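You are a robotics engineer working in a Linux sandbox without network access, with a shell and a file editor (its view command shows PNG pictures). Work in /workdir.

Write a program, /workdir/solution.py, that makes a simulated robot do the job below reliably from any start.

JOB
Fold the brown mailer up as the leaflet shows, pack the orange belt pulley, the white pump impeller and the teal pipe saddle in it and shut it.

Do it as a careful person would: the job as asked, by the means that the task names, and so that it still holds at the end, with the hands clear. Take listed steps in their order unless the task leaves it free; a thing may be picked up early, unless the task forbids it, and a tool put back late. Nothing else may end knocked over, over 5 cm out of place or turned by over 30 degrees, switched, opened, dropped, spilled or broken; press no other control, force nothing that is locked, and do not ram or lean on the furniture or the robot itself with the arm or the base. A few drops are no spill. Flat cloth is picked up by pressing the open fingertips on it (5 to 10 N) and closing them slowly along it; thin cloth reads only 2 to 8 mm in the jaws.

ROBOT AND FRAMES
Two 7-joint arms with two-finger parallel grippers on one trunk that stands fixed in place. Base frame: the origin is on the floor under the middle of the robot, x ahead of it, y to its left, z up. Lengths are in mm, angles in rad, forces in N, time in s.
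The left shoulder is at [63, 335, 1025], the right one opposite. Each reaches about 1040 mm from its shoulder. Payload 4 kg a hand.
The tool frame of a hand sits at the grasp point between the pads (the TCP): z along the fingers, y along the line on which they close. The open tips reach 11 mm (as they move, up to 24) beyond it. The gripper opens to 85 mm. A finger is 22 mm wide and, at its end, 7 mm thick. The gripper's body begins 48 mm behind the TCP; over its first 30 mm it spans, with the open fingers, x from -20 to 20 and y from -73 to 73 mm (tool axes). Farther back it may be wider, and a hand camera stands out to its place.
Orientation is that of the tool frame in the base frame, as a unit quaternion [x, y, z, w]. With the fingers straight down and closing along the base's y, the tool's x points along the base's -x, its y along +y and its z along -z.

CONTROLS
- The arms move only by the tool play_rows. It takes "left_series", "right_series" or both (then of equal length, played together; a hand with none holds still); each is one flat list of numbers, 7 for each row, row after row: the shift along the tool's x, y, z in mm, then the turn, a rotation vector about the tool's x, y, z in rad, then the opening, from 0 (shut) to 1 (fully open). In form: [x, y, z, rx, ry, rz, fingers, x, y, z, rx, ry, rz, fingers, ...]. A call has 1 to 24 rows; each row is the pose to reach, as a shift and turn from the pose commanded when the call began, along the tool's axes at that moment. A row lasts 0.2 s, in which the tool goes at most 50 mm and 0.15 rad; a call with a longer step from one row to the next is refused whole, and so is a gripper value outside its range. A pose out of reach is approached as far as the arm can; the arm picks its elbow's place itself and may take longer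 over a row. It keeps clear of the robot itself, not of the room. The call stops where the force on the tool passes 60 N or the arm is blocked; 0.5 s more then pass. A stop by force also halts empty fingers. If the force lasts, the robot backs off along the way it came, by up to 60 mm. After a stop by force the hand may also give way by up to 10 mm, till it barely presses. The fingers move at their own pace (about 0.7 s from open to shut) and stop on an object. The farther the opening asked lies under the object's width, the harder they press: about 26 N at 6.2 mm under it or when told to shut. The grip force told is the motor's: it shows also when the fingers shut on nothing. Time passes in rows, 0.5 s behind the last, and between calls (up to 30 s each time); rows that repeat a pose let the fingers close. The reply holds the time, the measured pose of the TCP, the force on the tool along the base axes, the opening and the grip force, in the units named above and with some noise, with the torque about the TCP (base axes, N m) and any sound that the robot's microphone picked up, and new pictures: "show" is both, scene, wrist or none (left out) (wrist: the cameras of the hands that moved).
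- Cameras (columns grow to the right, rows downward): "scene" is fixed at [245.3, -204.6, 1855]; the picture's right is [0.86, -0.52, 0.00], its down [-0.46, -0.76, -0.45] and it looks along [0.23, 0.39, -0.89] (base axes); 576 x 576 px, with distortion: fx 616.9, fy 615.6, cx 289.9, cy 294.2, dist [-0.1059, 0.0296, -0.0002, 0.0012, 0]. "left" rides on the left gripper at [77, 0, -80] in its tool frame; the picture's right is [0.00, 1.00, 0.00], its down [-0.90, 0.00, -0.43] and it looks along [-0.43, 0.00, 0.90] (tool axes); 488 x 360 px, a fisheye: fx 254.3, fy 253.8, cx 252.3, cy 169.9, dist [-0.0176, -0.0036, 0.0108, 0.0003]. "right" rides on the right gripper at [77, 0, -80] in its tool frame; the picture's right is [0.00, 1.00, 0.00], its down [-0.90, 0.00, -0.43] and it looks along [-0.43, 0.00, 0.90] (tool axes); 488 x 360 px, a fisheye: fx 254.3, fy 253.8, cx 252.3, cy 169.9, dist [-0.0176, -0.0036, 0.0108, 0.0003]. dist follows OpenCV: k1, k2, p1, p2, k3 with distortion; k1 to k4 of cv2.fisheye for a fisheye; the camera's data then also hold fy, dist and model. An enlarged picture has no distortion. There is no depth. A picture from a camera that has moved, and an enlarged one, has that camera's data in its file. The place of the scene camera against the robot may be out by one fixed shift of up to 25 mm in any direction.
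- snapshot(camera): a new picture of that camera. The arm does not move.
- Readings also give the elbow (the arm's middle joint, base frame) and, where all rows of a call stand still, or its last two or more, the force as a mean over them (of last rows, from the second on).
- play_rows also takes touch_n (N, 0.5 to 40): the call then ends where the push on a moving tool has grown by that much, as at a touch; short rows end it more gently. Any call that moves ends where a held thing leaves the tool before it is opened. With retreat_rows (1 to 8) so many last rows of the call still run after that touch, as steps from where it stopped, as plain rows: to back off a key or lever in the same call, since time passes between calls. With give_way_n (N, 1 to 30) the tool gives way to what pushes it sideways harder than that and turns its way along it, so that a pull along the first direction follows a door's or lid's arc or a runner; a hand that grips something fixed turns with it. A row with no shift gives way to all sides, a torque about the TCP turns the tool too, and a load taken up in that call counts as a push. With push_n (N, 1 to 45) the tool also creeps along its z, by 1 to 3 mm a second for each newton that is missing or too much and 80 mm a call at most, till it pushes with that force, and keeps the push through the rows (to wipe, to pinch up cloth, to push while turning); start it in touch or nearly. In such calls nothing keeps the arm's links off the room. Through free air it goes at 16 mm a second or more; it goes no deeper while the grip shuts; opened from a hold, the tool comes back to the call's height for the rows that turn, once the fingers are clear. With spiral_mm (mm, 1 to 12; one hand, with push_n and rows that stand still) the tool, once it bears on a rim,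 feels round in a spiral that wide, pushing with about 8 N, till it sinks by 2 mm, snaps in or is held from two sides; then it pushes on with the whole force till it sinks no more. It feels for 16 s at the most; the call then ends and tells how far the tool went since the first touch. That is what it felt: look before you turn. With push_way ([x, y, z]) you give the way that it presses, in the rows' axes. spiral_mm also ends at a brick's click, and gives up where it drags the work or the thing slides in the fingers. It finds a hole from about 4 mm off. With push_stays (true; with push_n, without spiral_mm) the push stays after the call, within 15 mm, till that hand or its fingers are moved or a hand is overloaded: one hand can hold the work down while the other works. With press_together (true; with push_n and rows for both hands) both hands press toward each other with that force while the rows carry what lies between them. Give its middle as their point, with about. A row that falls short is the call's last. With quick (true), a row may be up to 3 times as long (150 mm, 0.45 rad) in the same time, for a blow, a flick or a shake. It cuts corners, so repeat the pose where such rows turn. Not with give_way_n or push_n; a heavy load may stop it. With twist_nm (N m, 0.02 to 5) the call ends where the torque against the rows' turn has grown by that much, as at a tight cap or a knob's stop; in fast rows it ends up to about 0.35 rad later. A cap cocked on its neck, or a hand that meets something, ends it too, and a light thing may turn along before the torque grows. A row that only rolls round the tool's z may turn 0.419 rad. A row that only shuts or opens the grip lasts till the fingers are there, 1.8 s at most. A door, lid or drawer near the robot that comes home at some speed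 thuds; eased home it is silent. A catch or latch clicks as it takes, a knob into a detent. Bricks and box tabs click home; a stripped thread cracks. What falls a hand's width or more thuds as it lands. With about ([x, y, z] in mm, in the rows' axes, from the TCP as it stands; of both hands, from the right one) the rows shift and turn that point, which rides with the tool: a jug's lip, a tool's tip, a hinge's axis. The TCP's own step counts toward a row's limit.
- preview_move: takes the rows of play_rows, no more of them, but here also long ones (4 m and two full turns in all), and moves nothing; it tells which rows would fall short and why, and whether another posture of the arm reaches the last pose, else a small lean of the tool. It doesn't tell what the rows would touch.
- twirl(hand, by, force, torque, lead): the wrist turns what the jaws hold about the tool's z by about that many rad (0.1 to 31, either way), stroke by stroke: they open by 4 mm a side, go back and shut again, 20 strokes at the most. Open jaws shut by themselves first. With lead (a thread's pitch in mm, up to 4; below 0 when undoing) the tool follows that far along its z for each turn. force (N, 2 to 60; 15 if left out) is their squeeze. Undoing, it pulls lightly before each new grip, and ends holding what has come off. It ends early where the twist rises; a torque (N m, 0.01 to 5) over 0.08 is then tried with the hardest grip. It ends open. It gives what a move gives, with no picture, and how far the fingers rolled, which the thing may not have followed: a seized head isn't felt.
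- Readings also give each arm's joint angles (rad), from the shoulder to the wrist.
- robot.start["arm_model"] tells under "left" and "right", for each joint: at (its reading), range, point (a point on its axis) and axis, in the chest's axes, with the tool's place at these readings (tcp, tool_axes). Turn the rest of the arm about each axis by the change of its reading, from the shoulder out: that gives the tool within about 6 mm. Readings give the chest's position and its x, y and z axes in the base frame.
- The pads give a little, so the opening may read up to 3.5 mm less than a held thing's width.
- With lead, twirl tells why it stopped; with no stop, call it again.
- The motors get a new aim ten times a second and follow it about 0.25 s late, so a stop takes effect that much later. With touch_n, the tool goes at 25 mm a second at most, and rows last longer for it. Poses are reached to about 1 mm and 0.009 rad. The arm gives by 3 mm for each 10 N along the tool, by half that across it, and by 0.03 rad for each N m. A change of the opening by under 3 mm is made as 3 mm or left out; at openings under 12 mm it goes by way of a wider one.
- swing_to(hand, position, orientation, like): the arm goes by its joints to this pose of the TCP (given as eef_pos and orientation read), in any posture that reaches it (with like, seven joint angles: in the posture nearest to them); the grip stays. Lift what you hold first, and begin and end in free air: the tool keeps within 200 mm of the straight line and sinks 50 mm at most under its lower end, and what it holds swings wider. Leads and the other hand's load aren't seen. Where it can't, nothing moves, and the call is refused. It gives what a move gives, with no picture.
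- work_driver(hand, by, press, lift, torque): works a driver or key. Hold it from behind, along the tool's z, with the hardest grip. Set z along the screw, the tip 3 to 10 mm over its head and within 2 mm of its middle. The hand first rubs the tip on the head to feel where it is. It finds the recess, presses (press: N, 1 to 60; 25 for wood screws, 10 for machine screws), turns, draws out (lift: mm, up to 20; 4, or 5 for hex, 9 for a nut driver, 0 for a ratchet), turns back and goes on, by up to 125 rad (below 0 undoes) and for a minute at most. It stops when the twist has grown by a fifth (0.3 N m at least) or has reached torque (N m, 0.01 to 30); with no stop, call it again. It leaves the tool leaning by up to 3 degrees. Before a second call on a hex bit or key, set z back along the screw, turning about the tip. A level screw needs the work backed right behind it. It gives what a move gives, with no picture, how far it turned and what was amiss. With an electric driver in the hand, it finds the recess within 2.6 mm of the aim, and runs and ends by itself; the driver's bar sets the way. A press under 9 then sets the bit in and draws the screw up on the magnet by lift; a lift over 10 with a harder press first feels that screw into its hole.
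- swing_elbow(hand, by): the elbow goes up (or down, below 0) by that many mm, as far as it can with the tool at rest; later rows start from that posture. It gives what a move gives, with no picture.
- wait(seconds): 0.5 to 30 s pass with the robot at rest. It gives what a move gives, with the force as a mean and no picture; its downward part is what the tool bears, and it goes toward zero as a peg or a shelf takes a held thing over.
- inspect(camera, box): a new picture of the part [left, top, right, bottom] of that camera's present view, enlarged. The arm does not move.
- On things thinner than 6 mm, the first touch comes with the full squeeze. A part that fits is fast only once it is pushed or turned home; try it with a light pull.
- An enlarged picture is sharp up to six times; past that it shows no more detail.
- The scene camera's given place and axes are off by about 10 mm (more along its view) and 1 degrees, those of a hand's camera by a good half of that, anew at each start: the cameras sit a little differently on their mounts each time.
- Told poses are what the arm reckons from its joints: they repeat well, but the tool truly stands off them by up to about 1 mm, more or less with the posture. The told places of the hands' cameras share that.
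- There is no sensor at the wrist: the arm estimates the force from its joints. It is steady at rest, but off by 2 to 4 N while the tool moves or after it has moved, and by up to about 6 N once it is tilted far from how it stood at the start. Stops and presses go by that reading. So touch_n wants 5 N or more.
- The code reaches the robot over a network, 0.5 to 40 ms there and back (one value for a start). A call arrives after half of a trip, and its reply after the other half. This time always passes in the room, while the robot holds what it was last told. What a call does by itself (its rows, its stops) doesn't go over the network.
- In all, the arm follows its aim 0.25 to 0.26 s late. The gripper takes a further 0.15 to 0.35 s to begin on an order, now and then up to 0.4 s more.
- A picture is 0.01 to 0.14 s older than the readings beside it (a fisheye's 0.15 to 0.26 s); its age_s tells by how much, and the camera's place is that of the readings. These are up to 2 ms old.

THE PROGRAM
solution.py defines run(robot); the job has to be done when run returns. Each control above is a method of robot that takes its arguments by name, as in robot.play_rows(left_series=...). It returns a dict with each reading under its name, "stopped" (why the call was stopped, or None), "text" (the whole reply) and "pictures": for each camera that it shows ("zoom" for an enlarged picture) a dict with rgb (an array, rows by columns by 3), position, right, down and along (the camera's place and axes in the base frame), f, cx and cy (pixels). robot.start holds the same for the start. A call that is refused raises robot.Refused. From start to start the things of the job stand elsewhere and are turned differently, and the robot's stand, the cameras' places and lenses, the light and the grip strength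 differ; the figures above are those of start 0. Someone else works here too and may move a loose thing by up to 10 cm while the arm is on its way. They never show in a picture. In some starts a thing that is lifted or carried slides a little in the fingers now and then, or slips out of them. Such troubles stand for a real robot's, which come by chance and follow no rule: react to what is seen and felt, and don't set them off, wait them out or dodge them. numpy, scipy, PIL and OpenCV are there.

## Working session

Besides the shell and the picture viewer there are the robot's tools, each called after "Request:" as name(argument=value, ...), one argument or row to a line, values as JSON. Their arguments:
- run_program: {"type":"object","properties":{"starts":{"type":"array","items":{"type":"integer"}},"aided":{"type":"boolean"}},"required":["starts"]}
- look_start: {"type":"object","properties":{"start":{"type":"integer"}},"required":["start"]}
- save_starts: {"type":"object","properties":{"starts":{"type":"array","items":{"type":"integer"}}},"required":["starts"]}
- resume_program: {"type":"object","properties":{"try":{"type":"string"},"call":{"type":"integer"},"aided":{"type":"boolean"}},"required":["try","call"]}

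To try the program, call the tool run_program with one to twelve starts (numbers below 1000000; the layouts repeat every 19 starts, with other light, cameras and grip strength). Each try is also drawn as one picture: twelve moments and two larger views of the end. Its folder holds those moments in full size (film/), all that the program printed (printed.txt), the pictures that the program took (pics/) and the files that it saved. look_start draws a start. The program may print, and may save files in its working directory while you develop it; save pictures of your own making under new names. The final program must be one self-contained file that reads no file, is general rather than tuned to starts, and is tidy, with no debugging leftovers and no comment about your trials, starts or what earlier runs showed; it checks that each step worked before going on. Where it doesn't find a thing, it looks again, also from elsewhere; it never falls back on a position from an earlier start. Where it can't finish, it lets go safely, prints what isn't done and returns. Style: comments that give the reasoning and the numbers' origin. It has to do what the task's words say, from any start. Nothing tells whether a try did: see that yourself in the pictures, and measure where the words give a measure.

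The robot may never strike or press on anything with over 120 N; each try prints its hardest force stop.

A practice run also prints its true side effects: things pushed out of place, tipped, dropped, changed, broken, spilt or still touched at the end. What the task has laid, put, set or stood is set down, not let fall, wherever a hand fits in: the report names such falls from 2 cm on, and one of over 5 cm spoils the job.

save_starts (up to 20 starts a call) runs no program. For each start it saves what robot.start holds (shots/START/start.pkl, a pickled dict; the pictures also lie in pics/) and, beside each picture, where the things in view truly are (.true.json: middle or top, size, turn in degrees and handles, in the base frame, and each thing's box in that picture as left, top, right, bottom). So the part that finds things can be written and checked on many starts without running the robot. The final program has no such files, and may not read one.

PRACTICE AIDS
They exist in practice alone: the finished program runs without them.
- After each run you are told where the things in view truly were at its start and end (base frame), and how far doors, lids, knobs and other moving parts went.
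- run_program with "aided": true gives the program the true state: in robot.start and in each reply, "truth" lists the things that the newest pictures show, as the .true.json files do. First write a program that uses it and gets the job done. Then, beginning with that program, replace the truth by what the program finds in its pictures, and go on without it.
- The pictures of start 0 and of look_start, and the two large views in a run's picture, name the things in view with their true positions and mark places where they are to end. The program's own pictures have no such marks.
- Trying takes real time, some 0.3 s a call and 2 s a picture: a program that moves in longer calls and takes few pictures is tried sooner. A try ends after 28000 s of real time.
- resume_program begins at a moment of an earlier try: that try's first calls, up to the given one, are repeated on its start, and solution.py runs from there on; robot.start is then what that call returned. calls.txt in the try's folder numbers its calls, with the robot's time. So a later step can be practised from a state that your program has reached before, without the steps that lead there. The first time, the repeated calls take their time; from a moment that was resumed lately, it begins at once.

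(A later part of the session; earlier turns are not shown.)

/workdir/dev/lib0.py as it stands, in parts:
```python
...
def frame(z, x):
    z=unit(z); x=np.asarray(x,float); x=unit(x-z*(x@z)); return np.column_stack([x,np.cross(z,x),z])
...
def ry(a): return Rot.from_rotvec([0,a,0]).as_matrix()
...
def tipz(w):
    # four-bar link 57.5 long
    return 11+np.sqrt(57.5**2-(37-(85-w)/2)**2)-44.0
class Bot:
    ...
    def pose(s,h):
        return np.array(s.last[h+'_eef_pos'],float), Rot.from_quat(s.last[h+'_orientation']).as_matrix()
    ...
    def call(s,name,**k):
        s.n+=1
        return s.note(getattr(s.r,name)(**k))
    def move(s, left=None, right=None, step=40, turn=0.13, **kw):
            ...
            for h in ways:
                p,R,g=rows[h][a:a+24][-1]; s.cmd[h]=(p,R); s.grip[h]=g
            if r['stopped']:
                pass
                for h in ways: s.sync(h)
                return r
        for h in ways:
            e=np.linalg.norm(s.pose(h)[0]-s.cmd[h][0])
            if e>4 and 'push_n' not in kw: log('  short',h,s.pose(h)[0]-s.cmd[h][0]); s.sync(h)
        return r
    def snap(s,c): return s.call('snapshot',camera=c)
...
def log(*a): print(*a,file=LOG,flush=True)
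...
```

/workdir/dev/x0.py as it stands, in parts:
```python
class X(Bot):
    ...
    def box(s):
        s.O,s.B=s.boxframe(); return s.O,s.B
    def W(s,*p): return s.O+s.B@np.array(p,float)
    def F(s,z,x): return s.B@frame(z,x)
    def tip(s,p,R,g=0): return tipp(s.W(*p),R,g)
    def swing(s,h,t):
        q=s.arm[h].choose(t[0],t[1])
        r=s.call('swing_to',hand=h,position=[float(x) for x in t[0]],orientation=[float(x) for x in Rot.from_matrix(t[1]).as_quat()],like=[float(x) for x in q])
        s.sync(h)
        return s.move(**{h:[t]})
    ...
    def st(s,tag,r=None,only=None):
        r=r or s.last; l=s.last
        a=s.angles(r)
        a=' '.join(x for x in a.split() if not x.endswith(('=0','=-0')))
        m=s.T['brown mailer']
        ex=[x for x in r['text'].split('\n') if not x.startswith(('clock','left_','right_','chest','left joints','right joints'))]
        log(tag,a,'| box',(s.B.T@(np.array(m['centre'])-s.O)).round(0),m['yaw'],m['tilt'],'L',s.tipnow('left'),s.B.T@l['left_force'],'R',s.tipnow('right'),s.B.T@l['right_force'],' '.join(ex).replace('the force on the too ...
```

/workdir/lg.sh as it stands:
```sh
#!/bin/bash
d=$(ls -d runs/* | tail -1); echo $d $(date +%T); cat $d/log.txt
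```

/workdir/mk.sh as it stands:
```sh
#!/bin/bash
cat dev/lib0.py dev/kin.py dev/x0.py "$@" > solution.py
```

```bash
cd /workdir; sed -i "s/if e>4 and 'push_n' not in kw: log('  short',h,s.pose(h)\[0\]-s.cmd\[h\]\[0\]); s.sync(h)/if 'out of reach' in r['text']: log('  short',h,s.pose(h)[0]-s.cmd[h][0]); s.sync(h)/" dev/lib0.py; cat >> dev/x0.py <<'EOF'
    def fin(s,p,R,g,side):
        """pose with the inner end edge of finger on tool side (+1/-1 y) at p"""
        return (s.W(*p)-R@np.array([0,side*42.5*g,tipz(85*g)]),R,g)
EOF
cat > dev/e2.py <<'EOF'
def run(robot):
    b=X(robot); b.box()
    RL=b.F([0.5,-0.35,-1],[0,1,0])
    def RRf(t): return b.F([0,np.sin(t*D),-np.cos(t*D)],[1,0,0])
    RR=RRf(12); side=1 if (b.B.T@RR[:,1])[1]<0 else -1
    U=35
    b.swing('left',b.tip((U,40,150),RL))
    b.move(left=[b.tip((U,40,20),RL)])
    b.move(left=[b.tip((U,40,-4),RL)],step=4); b.st('press')
    b.swing('right',b.fin((U,-130,150),RR,1,side))
    b.move(right=[b.fin((U,-130,20),RR,1,side)],show='both');b.st('dn')
    z=1.7
    b.move(right=[b.fin((U,-125,z),RR,1,side)],step=4); b.st('table')
    for v in (-120,-119,-118,-117,-116,-115):
        b.move(right=[b.fin((U,v,z),RR,1,side)]*2); b.st('in')
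        if (b.B.T@b.last['right_force'])[1]<-6: break
    for k in (1,2,3,4,6):
        b.move(right=[b.fin((U,v+0.5*k,z+k),RR,1,side)]*2,step=2); b.st('lift%d'%k)
    b.snap('right')
    for a in (10,20,30,45,60):
        b.move(right=[b.fin((U,-51.5-58*np.cos(a*D),1.5+58*np.sin(a*D)),RR,1,side)]*2,step=5); b.st('arc%d'%a)
    b.snap('right');b.snap('left')
    for a in (50,40,30,20):
        b.move(right=[b.fin((U,-51.5-58*np.cos(a*D),1.5+58*np.sin(a*D)),RR,1,side)]*2,step=5); b.st('arc%d'%a)
EOF
./mk.sh dev/e2.py
```

```text
(no output)
```

Request:
run_program(
  starts=[15],
  aided=true,
)

```text
start 15: the program ran to its end; ended at 54 s after 31 calls; force stops 0; side effects: parcel is still touched; parcel front is still touched; parcel back is still touched; picture: runs/007_start15/film.png
truly, at the start (base frame, mm): brown mailer middle [479.0, 160.0, 741.0], turned -87.0 degrees; orange belt pulley middle [561.0, -141.0, 752.0], turned -89.0 degrees; brown mailer inside top [483.0, 160.0, 743.0], turned -87.0 degrees; white pump impeller middle [631.0, -139.0, 752.0], turned -89.0 degrees; teal pipe saddle middle [701.0, -137.0, 752.0], turned -89.0 degrees; brown mailer left outer wall middle [472.0, 282.0, 741.0], turned to -0.0 degrees (shut 90.0, open 0.0); brown mailer left back ear middle [556.0, 272.0, 741.0], turned to 0.0 degrees (shut 90.0, open 0.0); brown mailer back wall middle [564.0, 165.0, 741.0], turned to -0.0 degrees (shut 90.0, open 0.0); brown mailer left wall top middle [469.0, 320.0, 741.0], turned to -0.0 degrees (shut 90.0, open 0.0); brown mailer left front ear middle [389.0, 262.0, 741.0], turned to -0.0 degrees (shut 90.0, open 0.0); brown mailer front wall middle [394.0, 155.0, 741.0], turned to 0.0 degrees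 (shut 90.0, open 0.0); grey order tray middle [631.0, -139.0, 744.0], turned -89.0 degrees; brown mailer left inner wall middle [467.0, 356.0, 741.0], turned to -0.0 degrees (shut 90.0, open 0.0); brown mailer right inner wall middle [491.0, -36.0, 741.0], turned to -0.0 degrees (shut 90.0, open 0.0); brown mailer left lid wing middle [642.0, 272.0, 741.0], turned to 0.0 degrees (shut 90.0, open 0.0); brown mailer lid middle [648.0, 170.0, 741.0], turned to -0.0 degrees (shut 90.0, open 0.0)
truly, at the end (base frame, mm): brown mailer middle [486.0, 161.0, 741.0], turned -88.0 degrees; orange belt pulley middle [561.0, -141.0, 752.0], turned -89.0 degrees; brown mailer inside top [490.0, 161.0, 743.0], turned -88.0 degrees; white pump impeller middle [631.0, -139.0, 752.0], turned -89.0 degrees; teal pipe saddle middle [701.0, -137.0, 752.0], turned -89.0 degrees; brown mailer front wall middle [402.0, 157.0, 752.0], turned to 17.8 degrees (shut 90.0, open 0.0); brown mailer back wall middle [571.0, 164.0, 741.0], turned to 0.0 degrees (shut 90.0, open 0.0); brown mailer right front ear middle [408.0, 50.0, 751.0], turned to -0.0 degrees (shut 90.0, open 0.0); brown mailer right back ear middle [574.0, 57.0, 742.0], turned to 0.1 degrees (shut 90.0, open 0.0); brown mailer right outer wall middle [491.0, 38.0, 742.0], turned to 0.8 degrees (shut 90.0, open 0.0); brown mailer lid middle [655.0, 168.0, 742.0], turned to 0.0 degrees (shut 90.0, open 0.0); brown mailer left back ear middle [565.0, 272.0, 742.0], turned to 0.0 degrees (shut 90.0, open 0.0); brown mailer left front ear middle [399.0, 265.0, 751.0], turned to -0.0 degrees (shut 90.0, open 0.0); brown mailer right wall top middle [493.0, 1.0, 742.0], turned to -0.0 degrees (shut 90.0, open 0.0); brown mailer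 right lid wing middle [659.0, 66.0, 742.0], turned to 0.0 degrees (shut 90.0, open 0.0); brown mailer left outer wall middle [481.0, 283.0, 742.0], turned to 0.7 degrees (shut 90.0, open 0.0)
truly, parts that move: brown mailer left outer wall turns from 90 (shut) to 0 (open) degrees: -0 at the start, -0 to 1 on the way, 0.7 at the end; brown mailer left back ear turns from 90 (shut) to 0 (open) degrees: 0 at the start, 0 to 0 on the way, 0 at the end; brown mailer back wall turns from 90 (shut) to 0 (open) degrees: -0 at the start, -0 to 7.1 on the way, 0 at the end; brown mailer left wall top turns from 90 (shut) to 0 (open) degrees: -0 at the start, -0 to -0 on the way, -0 at the end; brown mailer left front ear turns from 90 (shut) to 0 (open) degrees: -0 at the start, -0 to -0 on the way, -0 at the end; brown mailer front wall turns from 90 (shut) to 0 (open) degrees: 0 at the start, 0 to 51.3 on the way, 17.8 at the end; brown mailer left inner wall turns from 90 (shut) to 0 (open) degrees: -0 at the start, -0 to -0 on the way, -0 at the end; brown mailer right inner wall turns from 90 (shut) to 0 (open) degrees: -0 at the start, -0 to -0 on the way, -0 at the end
```

```bash
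cd /workdir; ./lg.sh
```

```text
runs/007_start15 01:39:58
press  | box [0. 0. 2.] -87.0 0 L [34.9 40.5  5.3] [-3.2 -3.1 15.7] R [334.2  19.2 267.2] [-1.3 -1.6  0.4] 
dn  | box [0. 0. 2.] -87.0 0 L [35.2 41.3  5.2] [-3.1 -2.7 15.6] R [ 34.2 -87.7  28.9] [-3.  -1.2 -1.4] 
table  | box [0. 0. 2.] -87.0 0 L [35.3 41.3  5.2] [-3.  -2.6 15.5] R [ 34.3 -83.5  10.5] [-0.7 -1.5  1.1] 
in  | box [0. 0. 2.] -87.0 0 L [35.3 41.3  5.2] [-2.9 -2.5 15.5] R [ 34.2 -77.9  10.1] [-0.6 -0.3  0. ] 
in  | box [0. 0. 2.] -87.0 0 L [35.3 41.4  5.2] [-2.9 -2.5 15.5] R [ 34.  -77.2  10.4] [0.4 0.9 0.3] 
in  | box [0. 0. 2.] -87.0 0 L [35.3 41.4  5.2] [-2.9 -2.5 15.5] R [ 33.8 -76.6  10.5] [ 0.5  0.1 -0.9] 
in  | box [0. 0. 2.] -87.0 0 L [35.3 41.4  5.2] [-2.9 -2.5 15.5] R [ 34.9 -75.2  10.4] [-1.5 -1.2 -0.5] 
in  | box [0. 1. 2.] -87.0 0 L [35.3 41.6  5.2] [-2.7 -2.1 15.4] R [ 34.  -74.9  10.2] [-0.7 -3.9 -0.4] 
in  | box [0. 1. 2.] -87.0 0 L [35.3 41.7  5.2] [-2.7 -1.9 15.3] R [ 33.9 -74.8  10.2] [-1.  -4.7 -0.2] 
lift1  | box [0. 1. 2.] -87.0 0 L [35.3 41.8  5.2] [-2.7 -1.7 15.2] R [ 34.1 -74.8  11.3] [-0.6 -5.5  0.4] 
lift2  | box [0. 1. 2.] -87.0 0 L [35.6 42.   5.4] [-2.4 -1.2 15. ] R [ 33.6 -74.6  11.8] [ 1.4 -6.   0.2] 
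lift3  | box [0. 2. 2.] -87.0 0 L [35.7 42.3  5.4] [-2.3 -0.7 14.8] R [ 33.3 -74.3  12.3] [ 1.1 -7.   0. ] 
lift4 bw=1 fw=1 | box [0. 2. 2.] -87.0 1 L [35.7 42.4  5.4] [-2.2 -0.4 14.7] R [ 33.4 -73.8  13.6] [-1.  -4.5 -0.6] 
lift6 bw=1 fw=2 | box [0. 2. 3.] -87.0 1 L [35.7 43.1  5.1] [-1.9  0.4 14.3] R [ 33.5 -73.3  15.8] [-0.8 -7.  -0.2] 
arc10 bw=2 fw=2 | box [0. 4. 3.] -87.0 2 L [35.6 44.4  5.1] [-0.9  1.7 13.4] R [ 33.3 -71.6  19.4] [-0.4 -8.  -0.8] 
arc20 bw=4 fw=5 row=1 | box [0. 4. 5.] -87.0 4 L [35.6 44.8  5.1] [-0.7  2.3 13.1] R [ 33.1 -70.3  28.3] [ 0.7 -9.6 -1. ] 
arc30 bw=7 fw=8 low=1 row=1 | box [0. 5. 7.] -87.0 7 L [35.6 45.4  5.2] [-0.7  3.1 12.8] R [ 32.3 -68.   38.4] [ -1.7 -11.4  -0.1] 
arc45 bw=7 fw=18 low=1 row=1 | box [-1.  7.  8.] -88.0 7 L [35.4 47.4  5.1] [ 0.1  6.7 11.6] R [ 31.8 -61.1  51.1] [ -2.2 -15.4   4.4] 
arc60 fw=51 low=1 row=1 | box [-1.  7.  1.] -88.0 0 L [35.4 47.3  5. ] [-0.1  6.4 11.4] R [ 32.1 -43.   62.7] [ -1.3 -11.1   3.9] 
arc50 fw=43 low=1 row=1 | box [-1.  7.  1.] -88.0 0 L [35.4 47.3  5. ] [ 0.   6.3 11.5] R [ 32.3 -50.4  56.3] [-0.4 -7.6  4.1] 
arc40 fw=34 low=1 row=1 | box [-1.  7.  1.] -88.0 0 L [35.4 47.2  5. ] [ 0.1  6.2 11.5] R [ 32.  -56.7  48.4] [-0.8 -6.3  2.4] 
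arc30 fw=26 low=1 row=1 | box [-1.  7.  1.] -88.0 0 L [35.4 47.2  5. ] [ 0.   6.2 11.7] R [ 32.1 -61.7  40.1] [-1.6 -5.1  1.2] 
arc20 fw=18 low=1 row=1 | box [-1.  7.  1.] -88.0 0 L [35.4 47.2  5. ] [-0.1  6.1 11.7] R [ 32.1 -65.6  31.1] [-2.4 -3.8  1.7] 
```

```bash
cd /workdir; cat > dev/e2.py <<'EOF'
def run(robot):
    b=X(robot); b.box()
    RL=b.F([0.8,-0.4,-1],[0,1,0])
    def RRf(t): return b.F([0,np.sin(t*D),-np.cos(t*D)],[0,1,0])
    def lead(p,R): return (b.W(*p)-R@np.array([11,0,tipz(0)]),R,0)
    RR=RRf(0)
    U=35
    b.swing('left',b.tip((U,10,150),RL))
    b.move(left=[b.tip((U,10,20),RL)])
    b.move(left=[b.tip((U,10,-5),RL)],step=4); b.st('press')
    b.swing('right',lead((U,-130,150),RR))
    b.move(right=[lead((U,-130,20),RR)]);b.st('dn')
    z=0.6
    b.move(right=[lead((U,-125,z),RR)],step=4); b.st('table')
    for v in (-118,-117,-116,-115):
        b.move(right=[lead((U,v,z),RR)]*2); b.st('in')
        if (b.B.T@b.last['right_force'])[1]<-6: break
    L=-v-51.5
    def arc(a,L,R): return lead((U,-51.5-L*np.cos(a*D),z+L*np.sin(a*D)),R)
    for a in (3,6,10,15,20,25,30):
        b.move(right=[arc(a,L-0.5,RR)]*2,step=2); b.st('arc%d'%a)
    b.move(right=[arc(30,L+15,RR)]*2,step=4); b.st('rel')
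    b.call('wait',seconds=5); b.st('w5')
    b.call('wait',seconds=30); b.st('w30')
    b.snap('right')
    RR=RRf(40)
    def arc(a,L,R): return lead((U,-51.5-L*np.cos(a*D)-1.5*np.sin(a*D),1.3+L*np.sin(a*D)-1.5*np.cos(a*D)),R)
    b.move(right=[lead((U,-135,16),RR)])
    for top in (45,60,90):
        b.move(right=[arc(a,58,RR) for a in range(20,top+1,5)],step=5); b.st('arc%d'%top)
        b.move(right=[arc(a,58,RR) for a in range(top,19,-5)],step=5); b.st('rel')
    b.move(left=[b.tip((U,10,30),RL),b.tip((-60,40,30),RL)])
    b.move(left=[b.tip((-60,40,-5),RL)],step=4)
    RR=RRf(50)
    for top in (90,120):
        b.move(right=[arc(a,58,RR) for a in range(30,top+1,5)],step=5); b.st('arc%d'%top)
        for a in range(top-10,29,-10):
            b.move(right=[arc(a,58,RR)],step=5); b.st('rel%d'%a)
    b.call('wait',seconds=30); b.st('w30')
    b.snap('right');b.snap('left')
EOF
./mk.sh dev/e2.py
```

```text
(no output)
```

Request:
run_program(
  starts=[15],
  aided=true,
)

```text
start 15: the program ran to its end; ended at 175 s after 55 calls; force stops 0; side effects: parcel is still touched; parcel back is still touched; picture: runs/008_start15/film.png
truly, at the start (base frame, mm): brown mailer middle [479.0, 160.0, 741.0], turned -87.0 degrees; orange belt pulley middle [561.0, -141.0, 752.0], turned -89.0 degrees; brown mailer inside top [483.0, 160.0, 743.0], turned -87.0 degrees; white pump impeller middle [631.0, -139.0, 752.0], turned -89.0 degrees; teal pipe saddle middle [701.0, -137.0, 752.0], turned -89.0 degrees; brown mailer left outer wall middle [472.0, 282.0, 741.0], turned to -0.0 degrees (shut 90.0, open 0.0); brown mailer left back ear middle [556.0, 272.0, 741.0], turned to 0.0 degrees (shut 90.0, open 0.0); brown mailer back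 wall middle [564.0, 165.0, 741.0], turned to -0.0 degrees (shut 90.0, open 0.0); brown mailer left wall top middle [469.0, 320.0, 741.0], turned to -0.0 degrees (shut 90.0, open 0.0); brown mailer left front ear middle [389.0, 262.0, 741.0], turned to -0.0 degrees (shut 90.0, open 0.0); brown mailer front wall middle [394.0, 155.0, 741.0], turned to 0.0 degrees (shut 90.0, open 0.0); grey order tray middle [631.0, -139.0, 744.0], turned -89.0 degrees; brown mailer left inner wall middle [467.0, 356.0, 741.0], turned to -0.0 degrees (shut 90.0, open 0.0); brown mailer right inner wall middle [491.0, -36.0, 741.0], turned to -0.0 degrees (shut 90.0, open 0.0); brown mailer left lid wing middle [642.0, 272.0, 741.0], turned to 0.0 degrees (shut 90.0, open 0.0); brown mailer lid middle [648.0, 170.0, 741.0], turned to -0.0 degrees (shut 90.0, open 0.0)
truly, at the end (base frame, mm): brown mailer middle [481.0, 159.0, 742.0], turned -87.0 degrees; orange belt pulley middle [561.0, -141.0, 752.0], turned -89.0 degrees; brown mailer inside top [485.0, 160.0, 743.0], turned -87.0 degrees; white pump impeller middle [631.0, -139.0, 752.0], turned -89.0 degrees; teal pipe saddle middle [701.0, -137.0, 752.0], turned -89.0 degrees; brown mailer left back ear middle [559.0, 272.0, 742.0], turned to 0.1 degrees (shut 90.0, open 0.0); brown mailer front wall middle [396.0, 155.0, 742.0], turned to 0.6 degrees (shut 90.0, open 0.0); brown mailer left outer wall middle [474.0, 282.0, 742.0], turned to 0.1 degrees (shut 90.0, open 0.0); brown mailer back wall middle [566.0, 164.0, 741.0], turned to 0.1 degrees (shut 90.0, open 0.0); brown mailer right front ear middle [403.0, 47.0, 742.0], turned to 0.0 degrees (shut 90.0, open 0.0); brown mailer left wall top middle [472.0, 319.0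, 742.0], turned to -0.0 degrees (shut 90.0, open 0.0); brown mailer left lid wing middle [644.0, 270.0, 742.0], turned to 0.0 degrees (shut 90.0, open 0.0); brown mailer left inner wall middle [470.0, 355.0, 742.0], turned to -0.0 degrees (shut 90.0, open 0.0); brown mailer left front ear middle [391.0, 262.0, 742.0], turned to -0.0 degrees (shut 90.0, open 0.0); brown mailer lid middle [650.0, 169.0, 742.0], turned to -0.0 degrees (shut 90.0, open 0.0); brown mailer right outer wall middle [487.0, 37.0, 742.0], turned to 0.0 degrees (shut 90.0, open 0.0)
truly, parts that move: brown mailer left outer wall turns from 90 (shut) to 0 (open) degrees: -0 at the start, -0 to 0.1 on the way, 0.1 at the end; brown mailer left back ear turns from 90 (shut) to 0 (open) degrees: 0 at the start, 0 to 0.1 on the way, 0.1 at the end; brown mailer back wall turns from 90 (shut) to 0 (open) degrees: -0 at the start, -0 to 0.1 on the way, 0.1 at the end; brown mailer left wall top turns from 90 (shut) to 0 (open) degrees: -0 at the start, -0 to -0 on the way, -0 at the end; brown mailer left front ear turns from 90 (shut) to 0 (open) degrees: -0 at the start, -0 to -0 on the way, -0 at the end; brown mailer front wall turns from 90 (shut) to 0 (open) degrees: 0 at the start, 0 to 4.5 on the way, 0.6 at the end; brown mailer left inner wall turns from 90 (shut) to 0 (open) degrees: -0 at the start, -0 to -0 on the way, -0 at the end; brown mailer right inner wall turns from 90 (shut) to 0 (open) degrees: -0 at the start, -0 to -0 on the way, -0 at the end
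```

```bash
cd /workdir; ./lg.sh
```

```text
runs/008_start15 01:43:09
press  | box [0. 0. 1.] -87.0 0 L [34.6  9.7  6.2] [-4.1 -3.5 20.2] R [334.2  19.2 267.2] [-0.2 -1.2  1.8] 
dn  | box [0. 0. 1.] -87.0 0 L [34.9 10.   6.2] [-3.6 -3.  20.4] R [  34.6 -140.6   19.6] [-0.9 -1.9  0.8] 
table  | box [0. 0. 1.] -87.0 0 L [35.  10.1  6.2] [-3.6 -2.9 20.1] R [  34.3 -135.2    0.2] [-1.7  0.7  3.1] 
in  | box [0. 0. 1.] -87.0 0 L [35.  10.1  6.2] [-3.3 -2.5 19.9] R [  35.  -128.9    0.1] [-0.1 -5.8  2.1] 
in  | box [0. 0. 1.] -87.0 0 L [35.  10.2  6.2] [-3.4 -2.5 19.9] R [  34.9 -128.7    0.1] [-0.1 -5.7  2.1] 
in  | box [0. 1. 1.] -87.0 0 L [35.2 10.4  6.1] [-3.1 -2.1 19.8] R [  34.9 -128.5    0.1] [-1.  -6.2  1.5] 
arc3 fw=2 | box [0. 1. 1.] -87.0 0 L [35.1 11.3  6.2] [-2.5 -1.6 18.8] R [  35.1 -127.8    2.1] [-1.6 -6.3 -0.6] 
arc6 fw=4 | box [0. 1. 1.] -87.0 0 L [35.1 11.4  6.2] [-2.5 -1.5 18.9] R [  34.8 -127.4    5.5] [-0.2 -5.6 -2.8] 
arc10 fw=1 | box [1. 1. 1.] -87.0 0 L [35.1 11.4  6.2] [-2.4 -1.6 19. ] R [  34.6 -123.6   11.1] [ 0.2 -1.9 -0.1] 
arc15 fw=1 | box [1. 1. 1.] -87.0 0 L [35.1 11.4  6.2] [-2.5 -1.5 19. ] R [  34.7 -122.7   17.2] [-0.4 -1.8 -0.6] 
arc20 fw=1 | box [1. 1. 1.] -87.0 0 L [35.1 11.4  6.2] [-2.5 -1.4 19. ] R [  34.3 -120.7   22.6] [ 0.5 -2.7  1.4] 
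arc25 fw=1 | box [1. 1. 1.] -87.0 0 L [35.2 11.4  6.2] [-2.4 -1.5 19.1] R [  35.  -118.8   27.3] [-0.9 -1.2  0. ] 
arc30 fw=1 | box [1. 1. 1.] -87.0 0 L [35.2 11.5  6.2] [-2.4 -1.5 19. ] R [  35.5 -116.1   32.2] [-1.  -2.3  0.1] 
rel fw=1 | box [1. 1. 1.] -87.0 0 L [35.2 11.5  6.2] [-2.3 -1.4 19.1] R [  34.5 -130.1   40. ] [-1.  -1.7  0.2] 
w5 fw=1 | box [1. 1. 1.] -87.0 0 L [35.2 11.5  6.2] [-2.2 -1.3 19. ] R [  34.5 -130.    39.8] [-1.  -1.7  0.2] 
w30 fw=1 | box [1. 2. 1.] -87.0 0 L [35.5 11.7  6.2] [-1.8 -1.  18.9] R [  34.5 -130.    39.8] [-0.8 -1.8  0.3] 
arc45 fw=1 | box [1. 2. 1.] -87.0 0 L [35.6 11.7  6.2] [-1.8 -1.  18.8] R [ 34.5 -99.8  34.1] [-1.6 -0.5 -2.1] 
rel fw=1 | box [1. 2. 1.] -87.0 0 L [35.6 11.7  6.2] [-1.8 -0.9 18.8] R [  34.8 -113.4   12.5] [-2.7 -1.8 -3. ] 
arc60 fw=1 | box [1. 2. 1.] -87.0 0 L [35.6 11.7  6.2] [-1.7 -0.9 18.7] R [ 35.2 -88.4  43.3] [-3.2 -1.5 -3. ] 
rel fw=1 | box [1. 2. 1.] -87.0 0 L [35.6 11.8  6.2] [-1.6 -0.8 18.8] R [  35.  -113.4   11.9] [-1.5 -0.2 -3.6] 
arc90 fw=1 | box [1. 2. 1.] -87.0 0 L [35.7 11.8  6.2] [-1.5 -0.7 18.5] R [ 35.6 -59.1  51.9] [-1.9 -1.  -2.2] 
rel fw=1 | box [1. 2. 1.] -87.0 0 L [35.7 11.8  6.2] [-1.5 -0.7 18.8] R [  35.5 -113.2   12.2] [-0.7 -1.2 -3.2] 
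arc90 fw=1 | box [0. 1. 2.] -87.0 0 L [-60.5  40.3   6.3] [-3.  -2.5 18.3] R [ 35.3 -58.5  50.7] [-2.7  0.  -2.3] 
rel80 fw=1 | box [0. 1. 2.] -87.0 0 L [-60.5  40.3   6.3] [-2.9 -2.4 18.2] R [ 34.6 -68.7  49.4] [-0.7  1.7 -1.5] 
rel70 fw=1 | box [0. 1. 2.] -87.0 0 L [-60.5  40.4   6.3] [-2.9 -2.3 18.3] R [ 35.1 -78.2  46.5] [-0.8  0.4 -2.3] 
rel60 fw=1 | box [0. 1. 2.] -87.0 0 L [-60.4  40.4   6.3] [-2.9 -2.3 18.3] R [ 35.2 -87.6  41.6] [-1.9  0.4 -2.1] 
rel50 fw=1 | box [0. 1. 2.] -87.0 0 L [-60.5  40.6   6. ] [-2.8 -2.2 18.2] R [ 34.5 -95.6  36.2] [-1.5 -2.2 -2.5] 
rel40 fw=1 | box [0. 1. 2.] -87.0 0 L [-60.5  40.6   6. ] [-2.8 -2.1 18.1] R [  34.8 -102.4   28.6] [-2.5 -0.5 -3.1] 
rel30 fw=1 | box [0. 1. 2.] -87.0 0 L [-60.5  40.7   6. ] [-2.7 -2.  18.1] R [  35.  -108.2   20.1] [-2.   0.1 -1.8] 
arc120 fw=1 | box [0. 1. 2.] -87.0 0 L [-60.3  40.9   6. ] [-2.3 -1.4 17.8] R [ 35.9 -29.1  43.4] [-2.  -0.6 -1.9] 
rel110 fw=1 | box [0. 1. 2.] -87.0 0 L [-60.3  41.    6. ] [-2.4 -1.3 17.8] R [ 35.3 -38.3  47.6] [-0.3 -0.3 -3.3] 
rel100 fw=1 | box [0. 1. 2.] -87.0 0 L [-60.3  41.    6. ] [-2.3 -1.3 17.9] R [ 35.4 -48.4  50.2] [-0.2  0.3 -2.2] 
rel90 fw=1 | box [0. 1. 2.] -87.0 0 L [-60.3  41.    6. ] [-2.3 -1.4 17.9] R [ 35.3 -58.5  50.5] [-0.8  1.8 -4.1] 
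rel80 fw=1 | box [0. 1. 2.] -87.0 0 L [-60.2  41.1   6. ] [-2.3 -1.2 17.9] R [ 35.7 -68.6  49.5] [-1.2  1.3 -3.4] 
rel70 fw=1 | box [0. 1. 2.] -87.0 0 L [-60.2  41.1   6. ] [-2.3 -1.2 17.9] R [ 35.3 -78.1  46.8] [-1.3 -1.1 -1.9] 
rel60 fw=1 | box [0. 2. 2.] -87.0 0 L [-60.2  41.1   6. ] [-2.3 -1.  17.9] R [ 35.2 -87.6  41.8] [-2.3  0.4 -2. ] 
rel50 fw=1 | box [0. 2. 2.] -87.0 0 L [-60.1  41.1   6. ] [-2.2 -1.1 17.8] R [ 34.9 -95.6  36. ] [ 0.4 -0.9 -3.3] 
rel40 fw=1 | box [0. 2. 2.] -87.0 0 L [-59.9  41.2   6.1] [-2.3 -1.1 17.9] R [  35.2 -102.4   28.5] [-2.7 -0.4 -2.3] 
rel30 fw=1 | box [0. 2. 2.] -87.0 0 L [-59.9  41.2   6.1] [-2.1 -0.9 17.8] R [  35.5 -107.7   20.5] [-0.1 -0.5 -3.6] 
w30 fw=1 | box [1. 2. 2.] -87.0 0 L [-59.7  41.8   6. ] [-1.7 -0.  17.4] R [  35.5 -107.6   20.6] [-0.2 -0.4 -3.4] 
```

```bash
cd /workdir; cat > dev/e2.py <<'EOF'
def run(robot):
    b=X(robot); b.box()
    RL=b.F([0.8,-0.4,-1],[0,1,0])
    def RRf(t): return b.F([0,np.sin(t*D),-np.cos(t*D)],[1,0,0])
    RR=RRf(8); side=1 if (b.B.T@RR[:,1])[1]<0 else -1
    U=35;g=0.35
    b.swing('left',b.tip((U,10,150),RL))
    b.move(left=[b.tip((U,10,20),RL)])
    b.move(left=[b.tip((U,10,-5),RL)],step=4); b.st('press')
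    b.swing('right',b.fin((U,-130,150),RR,g,side))
    b.move(right=[b.fin((U,-130,20),RR,g,side)])
    z=1.3
    b.move(right=[b.fin((U,-125,z),RR,g,side)],step=4); b.st('table')
    for v in (-119,-117,-116,-115,-114,-113):
        b.move(right=[b.fin((U,v,z),RR,g,side)]*2); b.st('in')
        if (b.B.T@b.last['right_force'])[1]<-8: break
    L=-v-51.5
    def arc(a,L,R): return b.fin((U,-51.5-L*np.cos(a*D),z+68*np.sin(a*D)),R,g,side)
    for a in (5,10,20,30,40):
        b.move(right=[arc(a,L-0.5,RR)]*2,step=2); b.st('arc%d'%a)
    if b.T['front wall']['now']<20: return
    b.move(right=[arc(40,L+8,RR)]*2,step=2); b.st('rel')
    b.call('wait',seconds=30); b.st('w30')
    b.move(right=[b.tip((U,-160,60),RR,0)])
    b.move(right=[b.tip((U,-160,10),RRf(35),0)],show='wrist');b.st('look')
    RR=RRf(35)
    def arc(a,L,R): return b.fin((U,-51.5-L*np.cos(a*D)-1.5*np.sin(a*D),1.3+L*np.sin(a*D)-1.5*np.cos(a*D)),R,14/85,-side)[:1]+(R,0)
    b.move(right=[b.tip((U,-125,5),RR,0)],step=5);b.st('under')
    for top in (60,90):
        b.move(right=[arc(a,58,RR) for a in range(15,top+1,5)],step=5); b.st('arc%d'%top)
        b.move(right=[arc(a,58,RR) for a in range(top,14,-5)],step=5); b.st('rel')
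    b.move(left=[b.tip((U,10,30),RL),b.tip((-60,40,30),RL)])
    b.move(left=[b.tip((-60,40,-5),RL)],step=4)
    RR=RRf(50)
    for top in (120,):
        b.move(right=[arc(a,58,RR) for a in range(30,top+1,5)],step=5); b.st('arc%d'%top)
        b.move(right=[arc(a,58,RR) for a in range(top,24,-5)],step=5); b.st('rel')
    b.call('wait',seconds=30); b.st('w30')
    b.snap('right');b.snap('left')
EOF
./mk.sh dev/e2.py
```

```text
(no output)
```

Request:
run_program(
  starts=[15],
  aided=true,
)

```text
start 15: the program ran to its end; ended at 45 s after 19 calls; force stops 0; side effects: parcel is still touched; picture: runs/009_start15/film.png
truly, at the start (base frame, mm): brown mailer middle [479.0, 160.0, 741.0], turned -87.0 degrees; orange belt pulley middle [561.0, -141.0, 752.0], turned -89.0 degrees; brown mailer inside top [483.0, 160.0, 743.0], turned -87.0 degrees; white pump impeller middle [631.0, -139.0, 752.0], turned -89.0 degrees; teal pipe saddle middle [701.0, -137.0, 752.0], turned -89.0 degrees; brown mailer left outer wall middle [472.0, 282.0, 741.0], turned to -0.0 degrees (shut 90.0, open 0.0); brown mailer left back ear middle [556.0, 272.0, 741.0], turned to 0.0 degrees (shut 90.0, open 0.0); brown mailer back wall middle [564.0, 165.0, 741.0], turned to -0.0 degrees (shut 90.0, open 0.0); brown mailer left wall top middle [469.0, 320.0, 741.0], turned to -0.0 degrees (shut 90.0, open 0.0); brown mailer left front ear middle [389.0, 262.0, 741.0], turned to -0.0 degrees (shut 90.0, open 0.0); brown mailer front wall middle [394.0, 155.0, 741.0], turned to 0.0 degrees (shut 90.0, open 0.0); grey order tray middle [631.0, -139.0, 744.0], turned -89.0 degrees; brown mailer left inner wall middle [467.0, 356.0, 741.0], turned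 to -0.0 degrees (shut 90.0, open 0.0); brown mailer right inner wall middle [491.0, -36.0, 741.0], turned to -0.0 degrees (shut 90.0, open 0.0); brown mailer left lid wing middle [642.0, 272.0, 741.0], turned to 0.0 degrees (shut 90.0, open 0.0); brown mailer lid middle [648.0, 170.0, 741.0], turned to -0.0 degrees (shut 90.0, open 0.0)
truly, at the end (base frame, mm): brown mailer middle [480.0, 160.0, 741.0], turned -87.0 degrees; orange belt pulley middle [561.0, -141.0, 752.0], turned -89.0 degrees; brown mailer inside top [484.0, 160.0, 743.0], turned -87.0 degrees; white pump impeller middle [631.0, -139.0, 752.0], turned -89.0 degrees; teal pipe saddle middle [701.0, -137.0, 752.0], turned -89.0 degrees; brown mailer back wall middle [565.0, 165.0, 741.0], turned to 0.0 degrees (shut 90.0, open 0.0); brown mailer front wall middle [394.0, 155.0, 741.0], turned to 0.0 degrees (shut 90.0, open 0.0); brown mailer right front ear middle [402.0, 47.0, 742.0], turned to 0.0 degrees (shut 90.0, open 0.0); brown mailer right outer wall middle [487.0, 37.0, 741.0], turned to 0.0 degrees (shut 90.0, open 0.0); brown mailer right back ear middle [570.0, 57.0, 742.0], turned to 0.0 degrees (shut 90.0, open 0.0); brown mailer right wall top middle [489.0, 0.0, 742.0], turned to -0.0 degrees (shut 90.0, open 0.0); brown mailer left outer wall middle [472.0, 282.0, 741.0], turned to 0.0 degrees (shut 90.0, open 0.0); brown mailer left back ear middle [557.0, 272.0, 742.0], turned to 0.0 degrees (shut 90.0, open 0.0); brown mailer lid middle [649.0, 170.0, 742.0], turned to -0.0 degrees (shut 90.0, open 0.0); brown mailer left front ear middle [389.0, 262.0, 742.0], turned to -0.0 degrees (shut 90.0, open 0.0); brown mailer right lid wing middle [654.0, 68.0, 741.0], turned to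 0.0 degrees (shut 90.0, open 0.0)
truly, parts that move: brown mailer left outer wall turns from 90 (shut) to 0 (open) degrees: -0 at the start, -0 to -0 on the way, 0 at the end; brown mailer left back ear turns from 90 (shut) to 0 (open) degrees: 0 at the start, 0 to 0 on the way, 0 at the end; brown mailer back wall turns from 90 (shut) to 0 (open) degrees: -0 at the start, -0 to -0 on the way, 0 at the end; brown mailer left wall top turns from 90 (shut) to 0 (open) degrees: -0 at the start, -0 to -0 on the way, -0 at the end; brown mailer left front ear turns from 90 (shut) to 0 (open) degrees: -0 at the start, -0 to -0 on the way, -0 at the end; brown mailer front wall turns from 90 (shut) to 0 (open) degrees: 0 at the start, 0 to 0 on the way, 0 at the end; brown mailer left inner wall turns from 90 (shut) to 0 (open) degrees: -0 at the start, -0 to -0 on the way, -0 at the end; brown mailer right inner wall turns from 90 (shut) to 0 (open) degrees: -0 at the start, -0 to -0 on the way, -0 at the end
```

```bash
cd /workdir; ./lg.sh
```

```text
runs/009_start15 01:45:05
press  | box [0. 0. 1.] -87.0 0 L [35.3  9.4  6.1] [-3.4 -4.3 22.3] R [334.2  19.1 267.3] [-0.3 -2.1  0.2] 
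table  | box [0. 0. 1.] -87.0 0 L [35.8 10.1  6.3] [-2.8 -3.3 22.2] R [  33.4 -109.8    3.4] [-0.8 -0.6  0.2] 
in  | box [0. 0. 1.] -87.0 0 L [35.8 10.1  6.3] [-2.7 -3.3 22.2] R [  33.2 -104.6    3.1] [-1.1 -0.1  1. ] 
in  | box [0. 0. 1.] -87.0 0 L [35.8 10.1  6.3] [-2.7 -3.3 22.1] R [  33.4 -102.2    3.9] [-0.2 -2.1  2.6] 
in  | box [0. 0. 1.] -87.0 0 L [35.8 10.1  6.3] [-2.7 -3.2 22. ] R [  33.1 -101.9    4.7] [ 0.6 -2.6  3.6] 
in  | box [0. 0. 1.] -87.0 0 L [35.8 10.2  6.3] [-2.7 -3.1 22. ] R [  32.9 -101.3    5. ] [-0.5 -3.6  4.4] 
in  | box [0. 0. 1.] -87.0 0 L [35.8 10.2  6.3] [-2.6 -3.1 22. ] R [  32.9 -100.6    5.3] [-0.2 -3.6  4.4] 
in  | box [0. 0. 1.] -87.0 0 L [35.8 10.2  6.3] [-2.7 -3.  22.1] R [ 32.5 -99.6   5.8] [ 1.6 -2.6  4.4] 
arc5  | box [0. 0. 1.] -87.0 0 L [35.8 10.2  6.3] [-2.5 -3.1 22. ] R [ 33.1 -97.2   9.8] [ 1.4 -2.5 -0.8] 
arc10  | box [0. 0. 1.] -87.0 0 L [35.9 10.3  6.3] [-2.4 -3.  22.1] R [ 33.  -96.6  15.1] [-1.3 -1.3 -1.1] 
arc20  | box [0. 0. 1.] -87.0 0 L [35.9 10.3  6.3] [-2.5 -3.  22. ] R [ 33.1 -93.8  26.9] [-1.5 -1.5  0.2] 
arc30  | box [0. 0. 1.] -87.0 0 L [35.9 10.3  6.3] [-2.4 -2.9 22. ] R [ 33.6 -89.8  37.3] [-0.3 -1.4 -0.7] 
arc40  | box [0. 1. 1.] -87.0 0 L [35.9 10.4  6.3] [-2.3 -2.8 22. ] R [ 33.7 -83.9  47.5] [-1.3 -1.6 -0.6] 
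```

```bash
cd /workdir; cat > dev/e3.py <<'EOF'
def run(robot):
    b=X(robot); b.O=np.array([420,-60,740.]); b.B=np.eye(3)
    def probe(R,g,guess):
        b.move(right=[b.tip((0,0,guess+8),R,g)]*2)
        b.move(right=[b.tip((0,0,guess-12),R,g)],touch_n=5,step=4)
        p,Rm=b.pose('right'); z=p[2]-740; f=b.last['right_force'][2]
        b.move(right=[(p-[0,0,4],Rm,g)]*3); z2=b.pose('right')[0][2]-740
        log('g',g,'down in tool',(-Rm[2]).round(3).tolist(),'support %.2f'%z,'f',f,'pressed %.2f'%z2,b.last['right_force'],b.last['right_grip_width'])
        b.move(right=[b.tip((0,0,guess+25),R,g)])
    b.move(left=[([450,450,1000],None,1)])
    b.swing('right',b.tip((0,0,100),frame([0,0,-1],[1,0,0])))
    for g in (1,0.7,0.35,0): probe(frame([0,0,-1],[1,0,0]),g,0)
    for t in (10,20,35,50): probe(frame([0,np.sin(t*D),-np.cos(t*D)],[1,0,0]),0,7*np.sin(t*D))
    for t in (10,20,35,50): probe(frame([0,np.sin(t*D),-np.cos(t*D)],[0,1,0]),0,11*np.sin(t*D))
    for t in (20,40): probe(frame([0,np.sin(t*D),-np.cos(t*D)],[1,0,0]),1,49.5*np.sin(t*D))
    b.move(right=[b.tip((0,100,120),frame([0,0,-1],[1,0,0]),0.3)])
    for xx in ([1,0,0],[0,-1,0]):
        b.move(right=[b.tip((0,100,120),frame([0,0,-1],xx),0.3)])
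        Rl=frame([0,-1,-0.25],[0,0,1])@ry(25.4*D)
        if xx[0]: b.swing('left',(np.array([420,230,920])-Rl@[77,0,-80],Rl,1))
        z=b.call('inspect',camera='left',box=[205,140,300,235])
EOF
./mk.sh dev/e3.py
```

```text
(no output)
```

Request:
run_program(
  starts=[0],
  aided=true,
)

```text
start 0: the program crashed; ended at 78 s after 62 calls; force stops 0; side effects: none; picture: runs/010_start0/film.png
truly, at the start (base frame, mm): brown mailer middle [462.0, 342.0, 741.0], turned -117.0 degrees; orange belt pulley middle [661.0, -88.0, 752.0], turned 99.0 degrees; brown mailer inside top [466.0, 340.0, 743.0], turned -117.0 degrees; white pump impeller middle [592.0, -99.0, 752.0], turned 99.0 degrees; teal pipe saddle middle [524.0, -110.0, 752.0], turned 99.0 degrees; brown mailer left outer wall middle [518.0, 451.0, 741.0], turned to -0.0 degrees (shut 90.0, open 0.0); brown mailer left back ear middle [586.0, 399.0, 741.0], turned to 0.0 degrees (shut 90.0, open 0.0); brown mailer left wall top middle [536.0, 484.0, 741.0], turned to -0.0 degrees (shut 90.0, open 0.0); brown mailer back wall middle [538.0, 302.0, 741.0], turned to -0.0 degrees (shut 90.0, open 0.0); brown mailer left front ear middle [437.0, 476.0, 741.0], turned to -0.0 degrees (shut 90.0, open 0.0); brown mailer left inner wall middle [553.0, 516.0, 741.0], turned to -0.0 degrees (shut 90.0, open 0.0); brown mailer front wall middle [386.0, 381.0, 741.0], turned to 0.0 degrees (shut 90.0, open 0.0); brown mailer left lid wing middle [659.0, 354.0, 741.0], turned to 0.0 degrees (shut 90.0, open 0.0); brown mailer lid middle [612.0, 264.0, 741.0], turned to -0.0 degrees (shut 90.0, open 0.0); brown mailer right back ear middle [487.0, 208.0, 741.0], turned to 0.0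 degrees (shut 90.0, open 0.0); brown mailer right outer wall middle [405.0, 233.0, 741.0], turned to -0.0 degrees (shut 90.0, open 0.0)
truly, at the end (base frame, mm): brown mailer middle [462.0, 342.0, 741.0], turned -117.0 degrees; orange belt pulley middle [661.0, -88.0, 752.0], turned 99.0 degrees; brown mailer inside top [466.0, 340.0, 743.0], turned -117.0 degrees; white pump impeller middle [592.0, -99.0, 752.0], turned 99.0 degrees; teal pipe saddle middle [524.0, -110.0, 752.0], turned 99.0 degrees; brown mailer right inner wall middle [371.0, 168.0, 741.0], turned to -0.0 degrees (shut 90.0, open 0.0); brown mailer right wall top middle [388.0, 200.0, 741.0], turned to -0.0 degrees (shut 90.0, open 0.0); brown mailer right back ear middle [487.0, 208.0, 741.0], turned to 0.0 degrees (shut 90.0, open 0.0); brown mailer right outer wall middle [405.0, 233.0, 741.0], turned to -0.0 degrees (shut 90.0, open 0.0); brown mailer right lid wing middle [565.0, 174.0, 741.0], turned to 0.0 degrees (shut 90.0, open 0.0); brown mailer left front ear middle [437.0, 476.0, 741.0], turned to -0.0 degrees (shut 90.0, open 0.0); grey order tray middle [592.0, -99.0, 744.0], turned 99.0 degrees; brown mailer left outer wall middle [518.0, 451.0, 741.0], turned to -0.0 degrees (shut 90.0, open 0.0); brown mailer left wall top middle [536.0, 484.0, 741.0], turned to -0.0 degrees (shut 90.0, open 0.0); brown mailer front wall middle [386.0, 381.0, 741.0], turned to 0.0 degrees (shut 90.0, open 0.0); brown mailer left inner wall middle [553.0, 516.0, 741.0], turned to -0.0 degrees (shut 90.0, open 0.0)
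truly, parts that move: brown mailer left outer wall turns from 90 (shut) to 0 (open) degrees: -0 at the start, -0 to -0 on the way, -0 at the end; brown mailer left back ear turns from 90 (shut) to 0 (open) degrees: 0 at the start, 0 to 0 on the way, 0 at the end; brown mailer left wall top turns from 90 (shut) to 0 (open) degrees: -0 at the start, -0 to -0 on the way, -0 at the end; brown mailer back wall turns from 90 (shut) to 0 (open) degrees: -0 at the start, -0 to -0 on the way, -0 at the end; brown mailer left front ear turns from 90 (shut) to 0 (open) degrees: -0 at the start, -0 to -0 on the way, -0 at the end; brown mailer left inner wall turns from 90 (shut) to 0 (open) degrees: -0 at the start, -0 to -0 on the way, -0 at the end; brown mailer front wall turns from 90 (shut) to 0 (open) degrees: 0 at the start, 0 to 0 on the way, 0 at the end; brown mailer left lid wing turns from 90 (shut) to 0 (open) degrees: 0 at the start, 0 to 0 on the way, 0 at the end
Traceback (most recent call last):
  File "solution.py", line 178, in run
    if xx[0]: b.swing('left',(np.array([420,230,920])-Rl@[77,0,-80],Rl,1))
              ~~~~~~~^^^^^^^^^^^^^^^^^^^^^^^^^^^^^^^^^^^^^^^^^^^^^^^^^^^^^
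  File "solution.py", line 144, in swing
    r=s.call('swing_to',hand=h,position=[float(x) for x in t[0]],orientation=[float(x) for x in Rot.from_matrix(t[1]).as_quat()],like=[float(x) for x in q])
  File "solution.py", line 34, in call
    return s.note(getattr(s.r,name)(**k))
                  ~~~~~~~~~~~~~~~~~^^^^^
Refused: it found no way there; nothing moved
```

```bash
cd /workdir; ./lg.sh; cat > cat.py <<'EOF'
import sys,glob,cv2,numpy as np
# usage: cat.py run pattern cols size
run=sys.argv[1]
if run=='-': run=sorted(glob.glob('runs/*'))[-1]
elif not run.startswith('runs'): run=glob.glob('runs/%03d_*'%int(run))[0]
fs=sorted(sum([glob.glob(f'{run}/pics/{p}.png') for p in sys.argv[2].split(',')],[]))
cols=int(sys.argv[3]); w=int(sys.argv[4])
ims=[]
for f in fs:
    im=cv2.imread(f); im=(255*(im/255.)**0.75).astype(np.uint8); im=cv2.resize(im,(w,int(w*im.shape[0]/im.shape[1])),interpolation=cv2.INTER_AREA if w<im.shape[1] else cv2.INTER_CUBIC); cv2.putText(im,f.split('/')[-1][:-4],(5,15),0,0.5,(0,255,255),1); ims.append(im)
h=max(i.shape[0] for i in ims); ims=[cv2.copyMakeBorder(i,0,h-i.shape[0],0,0,0) for i in ims]
while len(ims)%cols: ims.append(ims[0]*0)
cv2.imwrite('pics/v.png',np.vstack([np.hstack(ims[i:i+cols]) for i in range(0,len(ims),cols)])); print(len(fs))
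EOF
python3 cat.py - '*zoom' 2 450
```

```text
runs/010_start0 01:46:47
g 1 down in tool [-0.002, -0.0, 1.0] support 11.00 f 3.4 pressed 10.60 [-1.0, -2.3, 9.8] 85.6
g 0.7 down in tool [-0.004, -0.0, 1.0] support 18.90 f 2.4 pressed 18.60 [-1.3, -1.9, 9.8] 60.4
g 0.35 down in tool [0.004, 0.004, 1.0] support 23.70 f 2.9 pressed 23.50 [-0.7, -0.7, 10.5] 30.4
g 0 down in tool [-0.006, -0.004, 1.0] support 23.80 f 2.1 pressed 23.70 [-1.1, -3.4, 9.6] 0.0
g 0 down in tool [0.004, 0.169, 0.986] support 24.30 f 2.0 pressed 24.20 [-2.4, -2.7, 9.9] 0.0
g 0 down in tool [0.002, 0.348, 0.937] support 24.10 f 1.7 pressed 24.00 [-2.2, -4.2, 10.3] 0.0
g 0 down in tool [-0.001, 0.572, 0.82] support 22.60 f 2.1 pressed 22.50 [-1.7, -2.7, 10.9] 0.0
g 0 down in tool [-0.001, 0.767, 0.642] support 20.30 f 2.1 pressed 20.30 [-0.4, -2.1, 11.9] 0.0
g 0 down in tool [-0.173, 0.001, 0.985] support 25.50 f 2.5 pressed 25.50 [-0.8, -3.1, 10.8] 0.0
g 0 down in tool [-0.341, -0.001, 0.94] support 26.30 f 1.7 pressed 26.20 [-4.2, -2.7, 10.3] 0.0
g 0 down in tool [-0.571, -0.003, 0.821] support 26.40 f 3.6 pressed 26.30 [-3.2, -3.9, 12.3] 0.0
g 0 down in tool [-0.767, 0.001, 0.642] support 24.40 f 2.7 pressed 24.20 [-1.3, -3.3, 11.3] 0.0
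g 1 down in tool [0.004, 0.345, 0.939] support 26.80 f 1.7 pressed 24.60 [-0.6, -4.1, 5.4] 86.0
g 1 down in tool [-0.003, 0.643, 0.766] support 39.70 f 1.5 pressed 36.50 [0.0, -2.3, 4.3] 86.0Traceback (most recent call last):
  File "/workdir/cat.py", line 11, in <module>
    h=max(i.shape[0] for i in ims); ims=[cv2.copyMakeBorder(i,0,h-i.shape[0],0,0,0) for i in ims]
ValueError: max() iterable argument is empty
```

View /workdir/pics/v.png

```text
The path /workdir/pics/v.png does not exist. Please provide a valid path.
```

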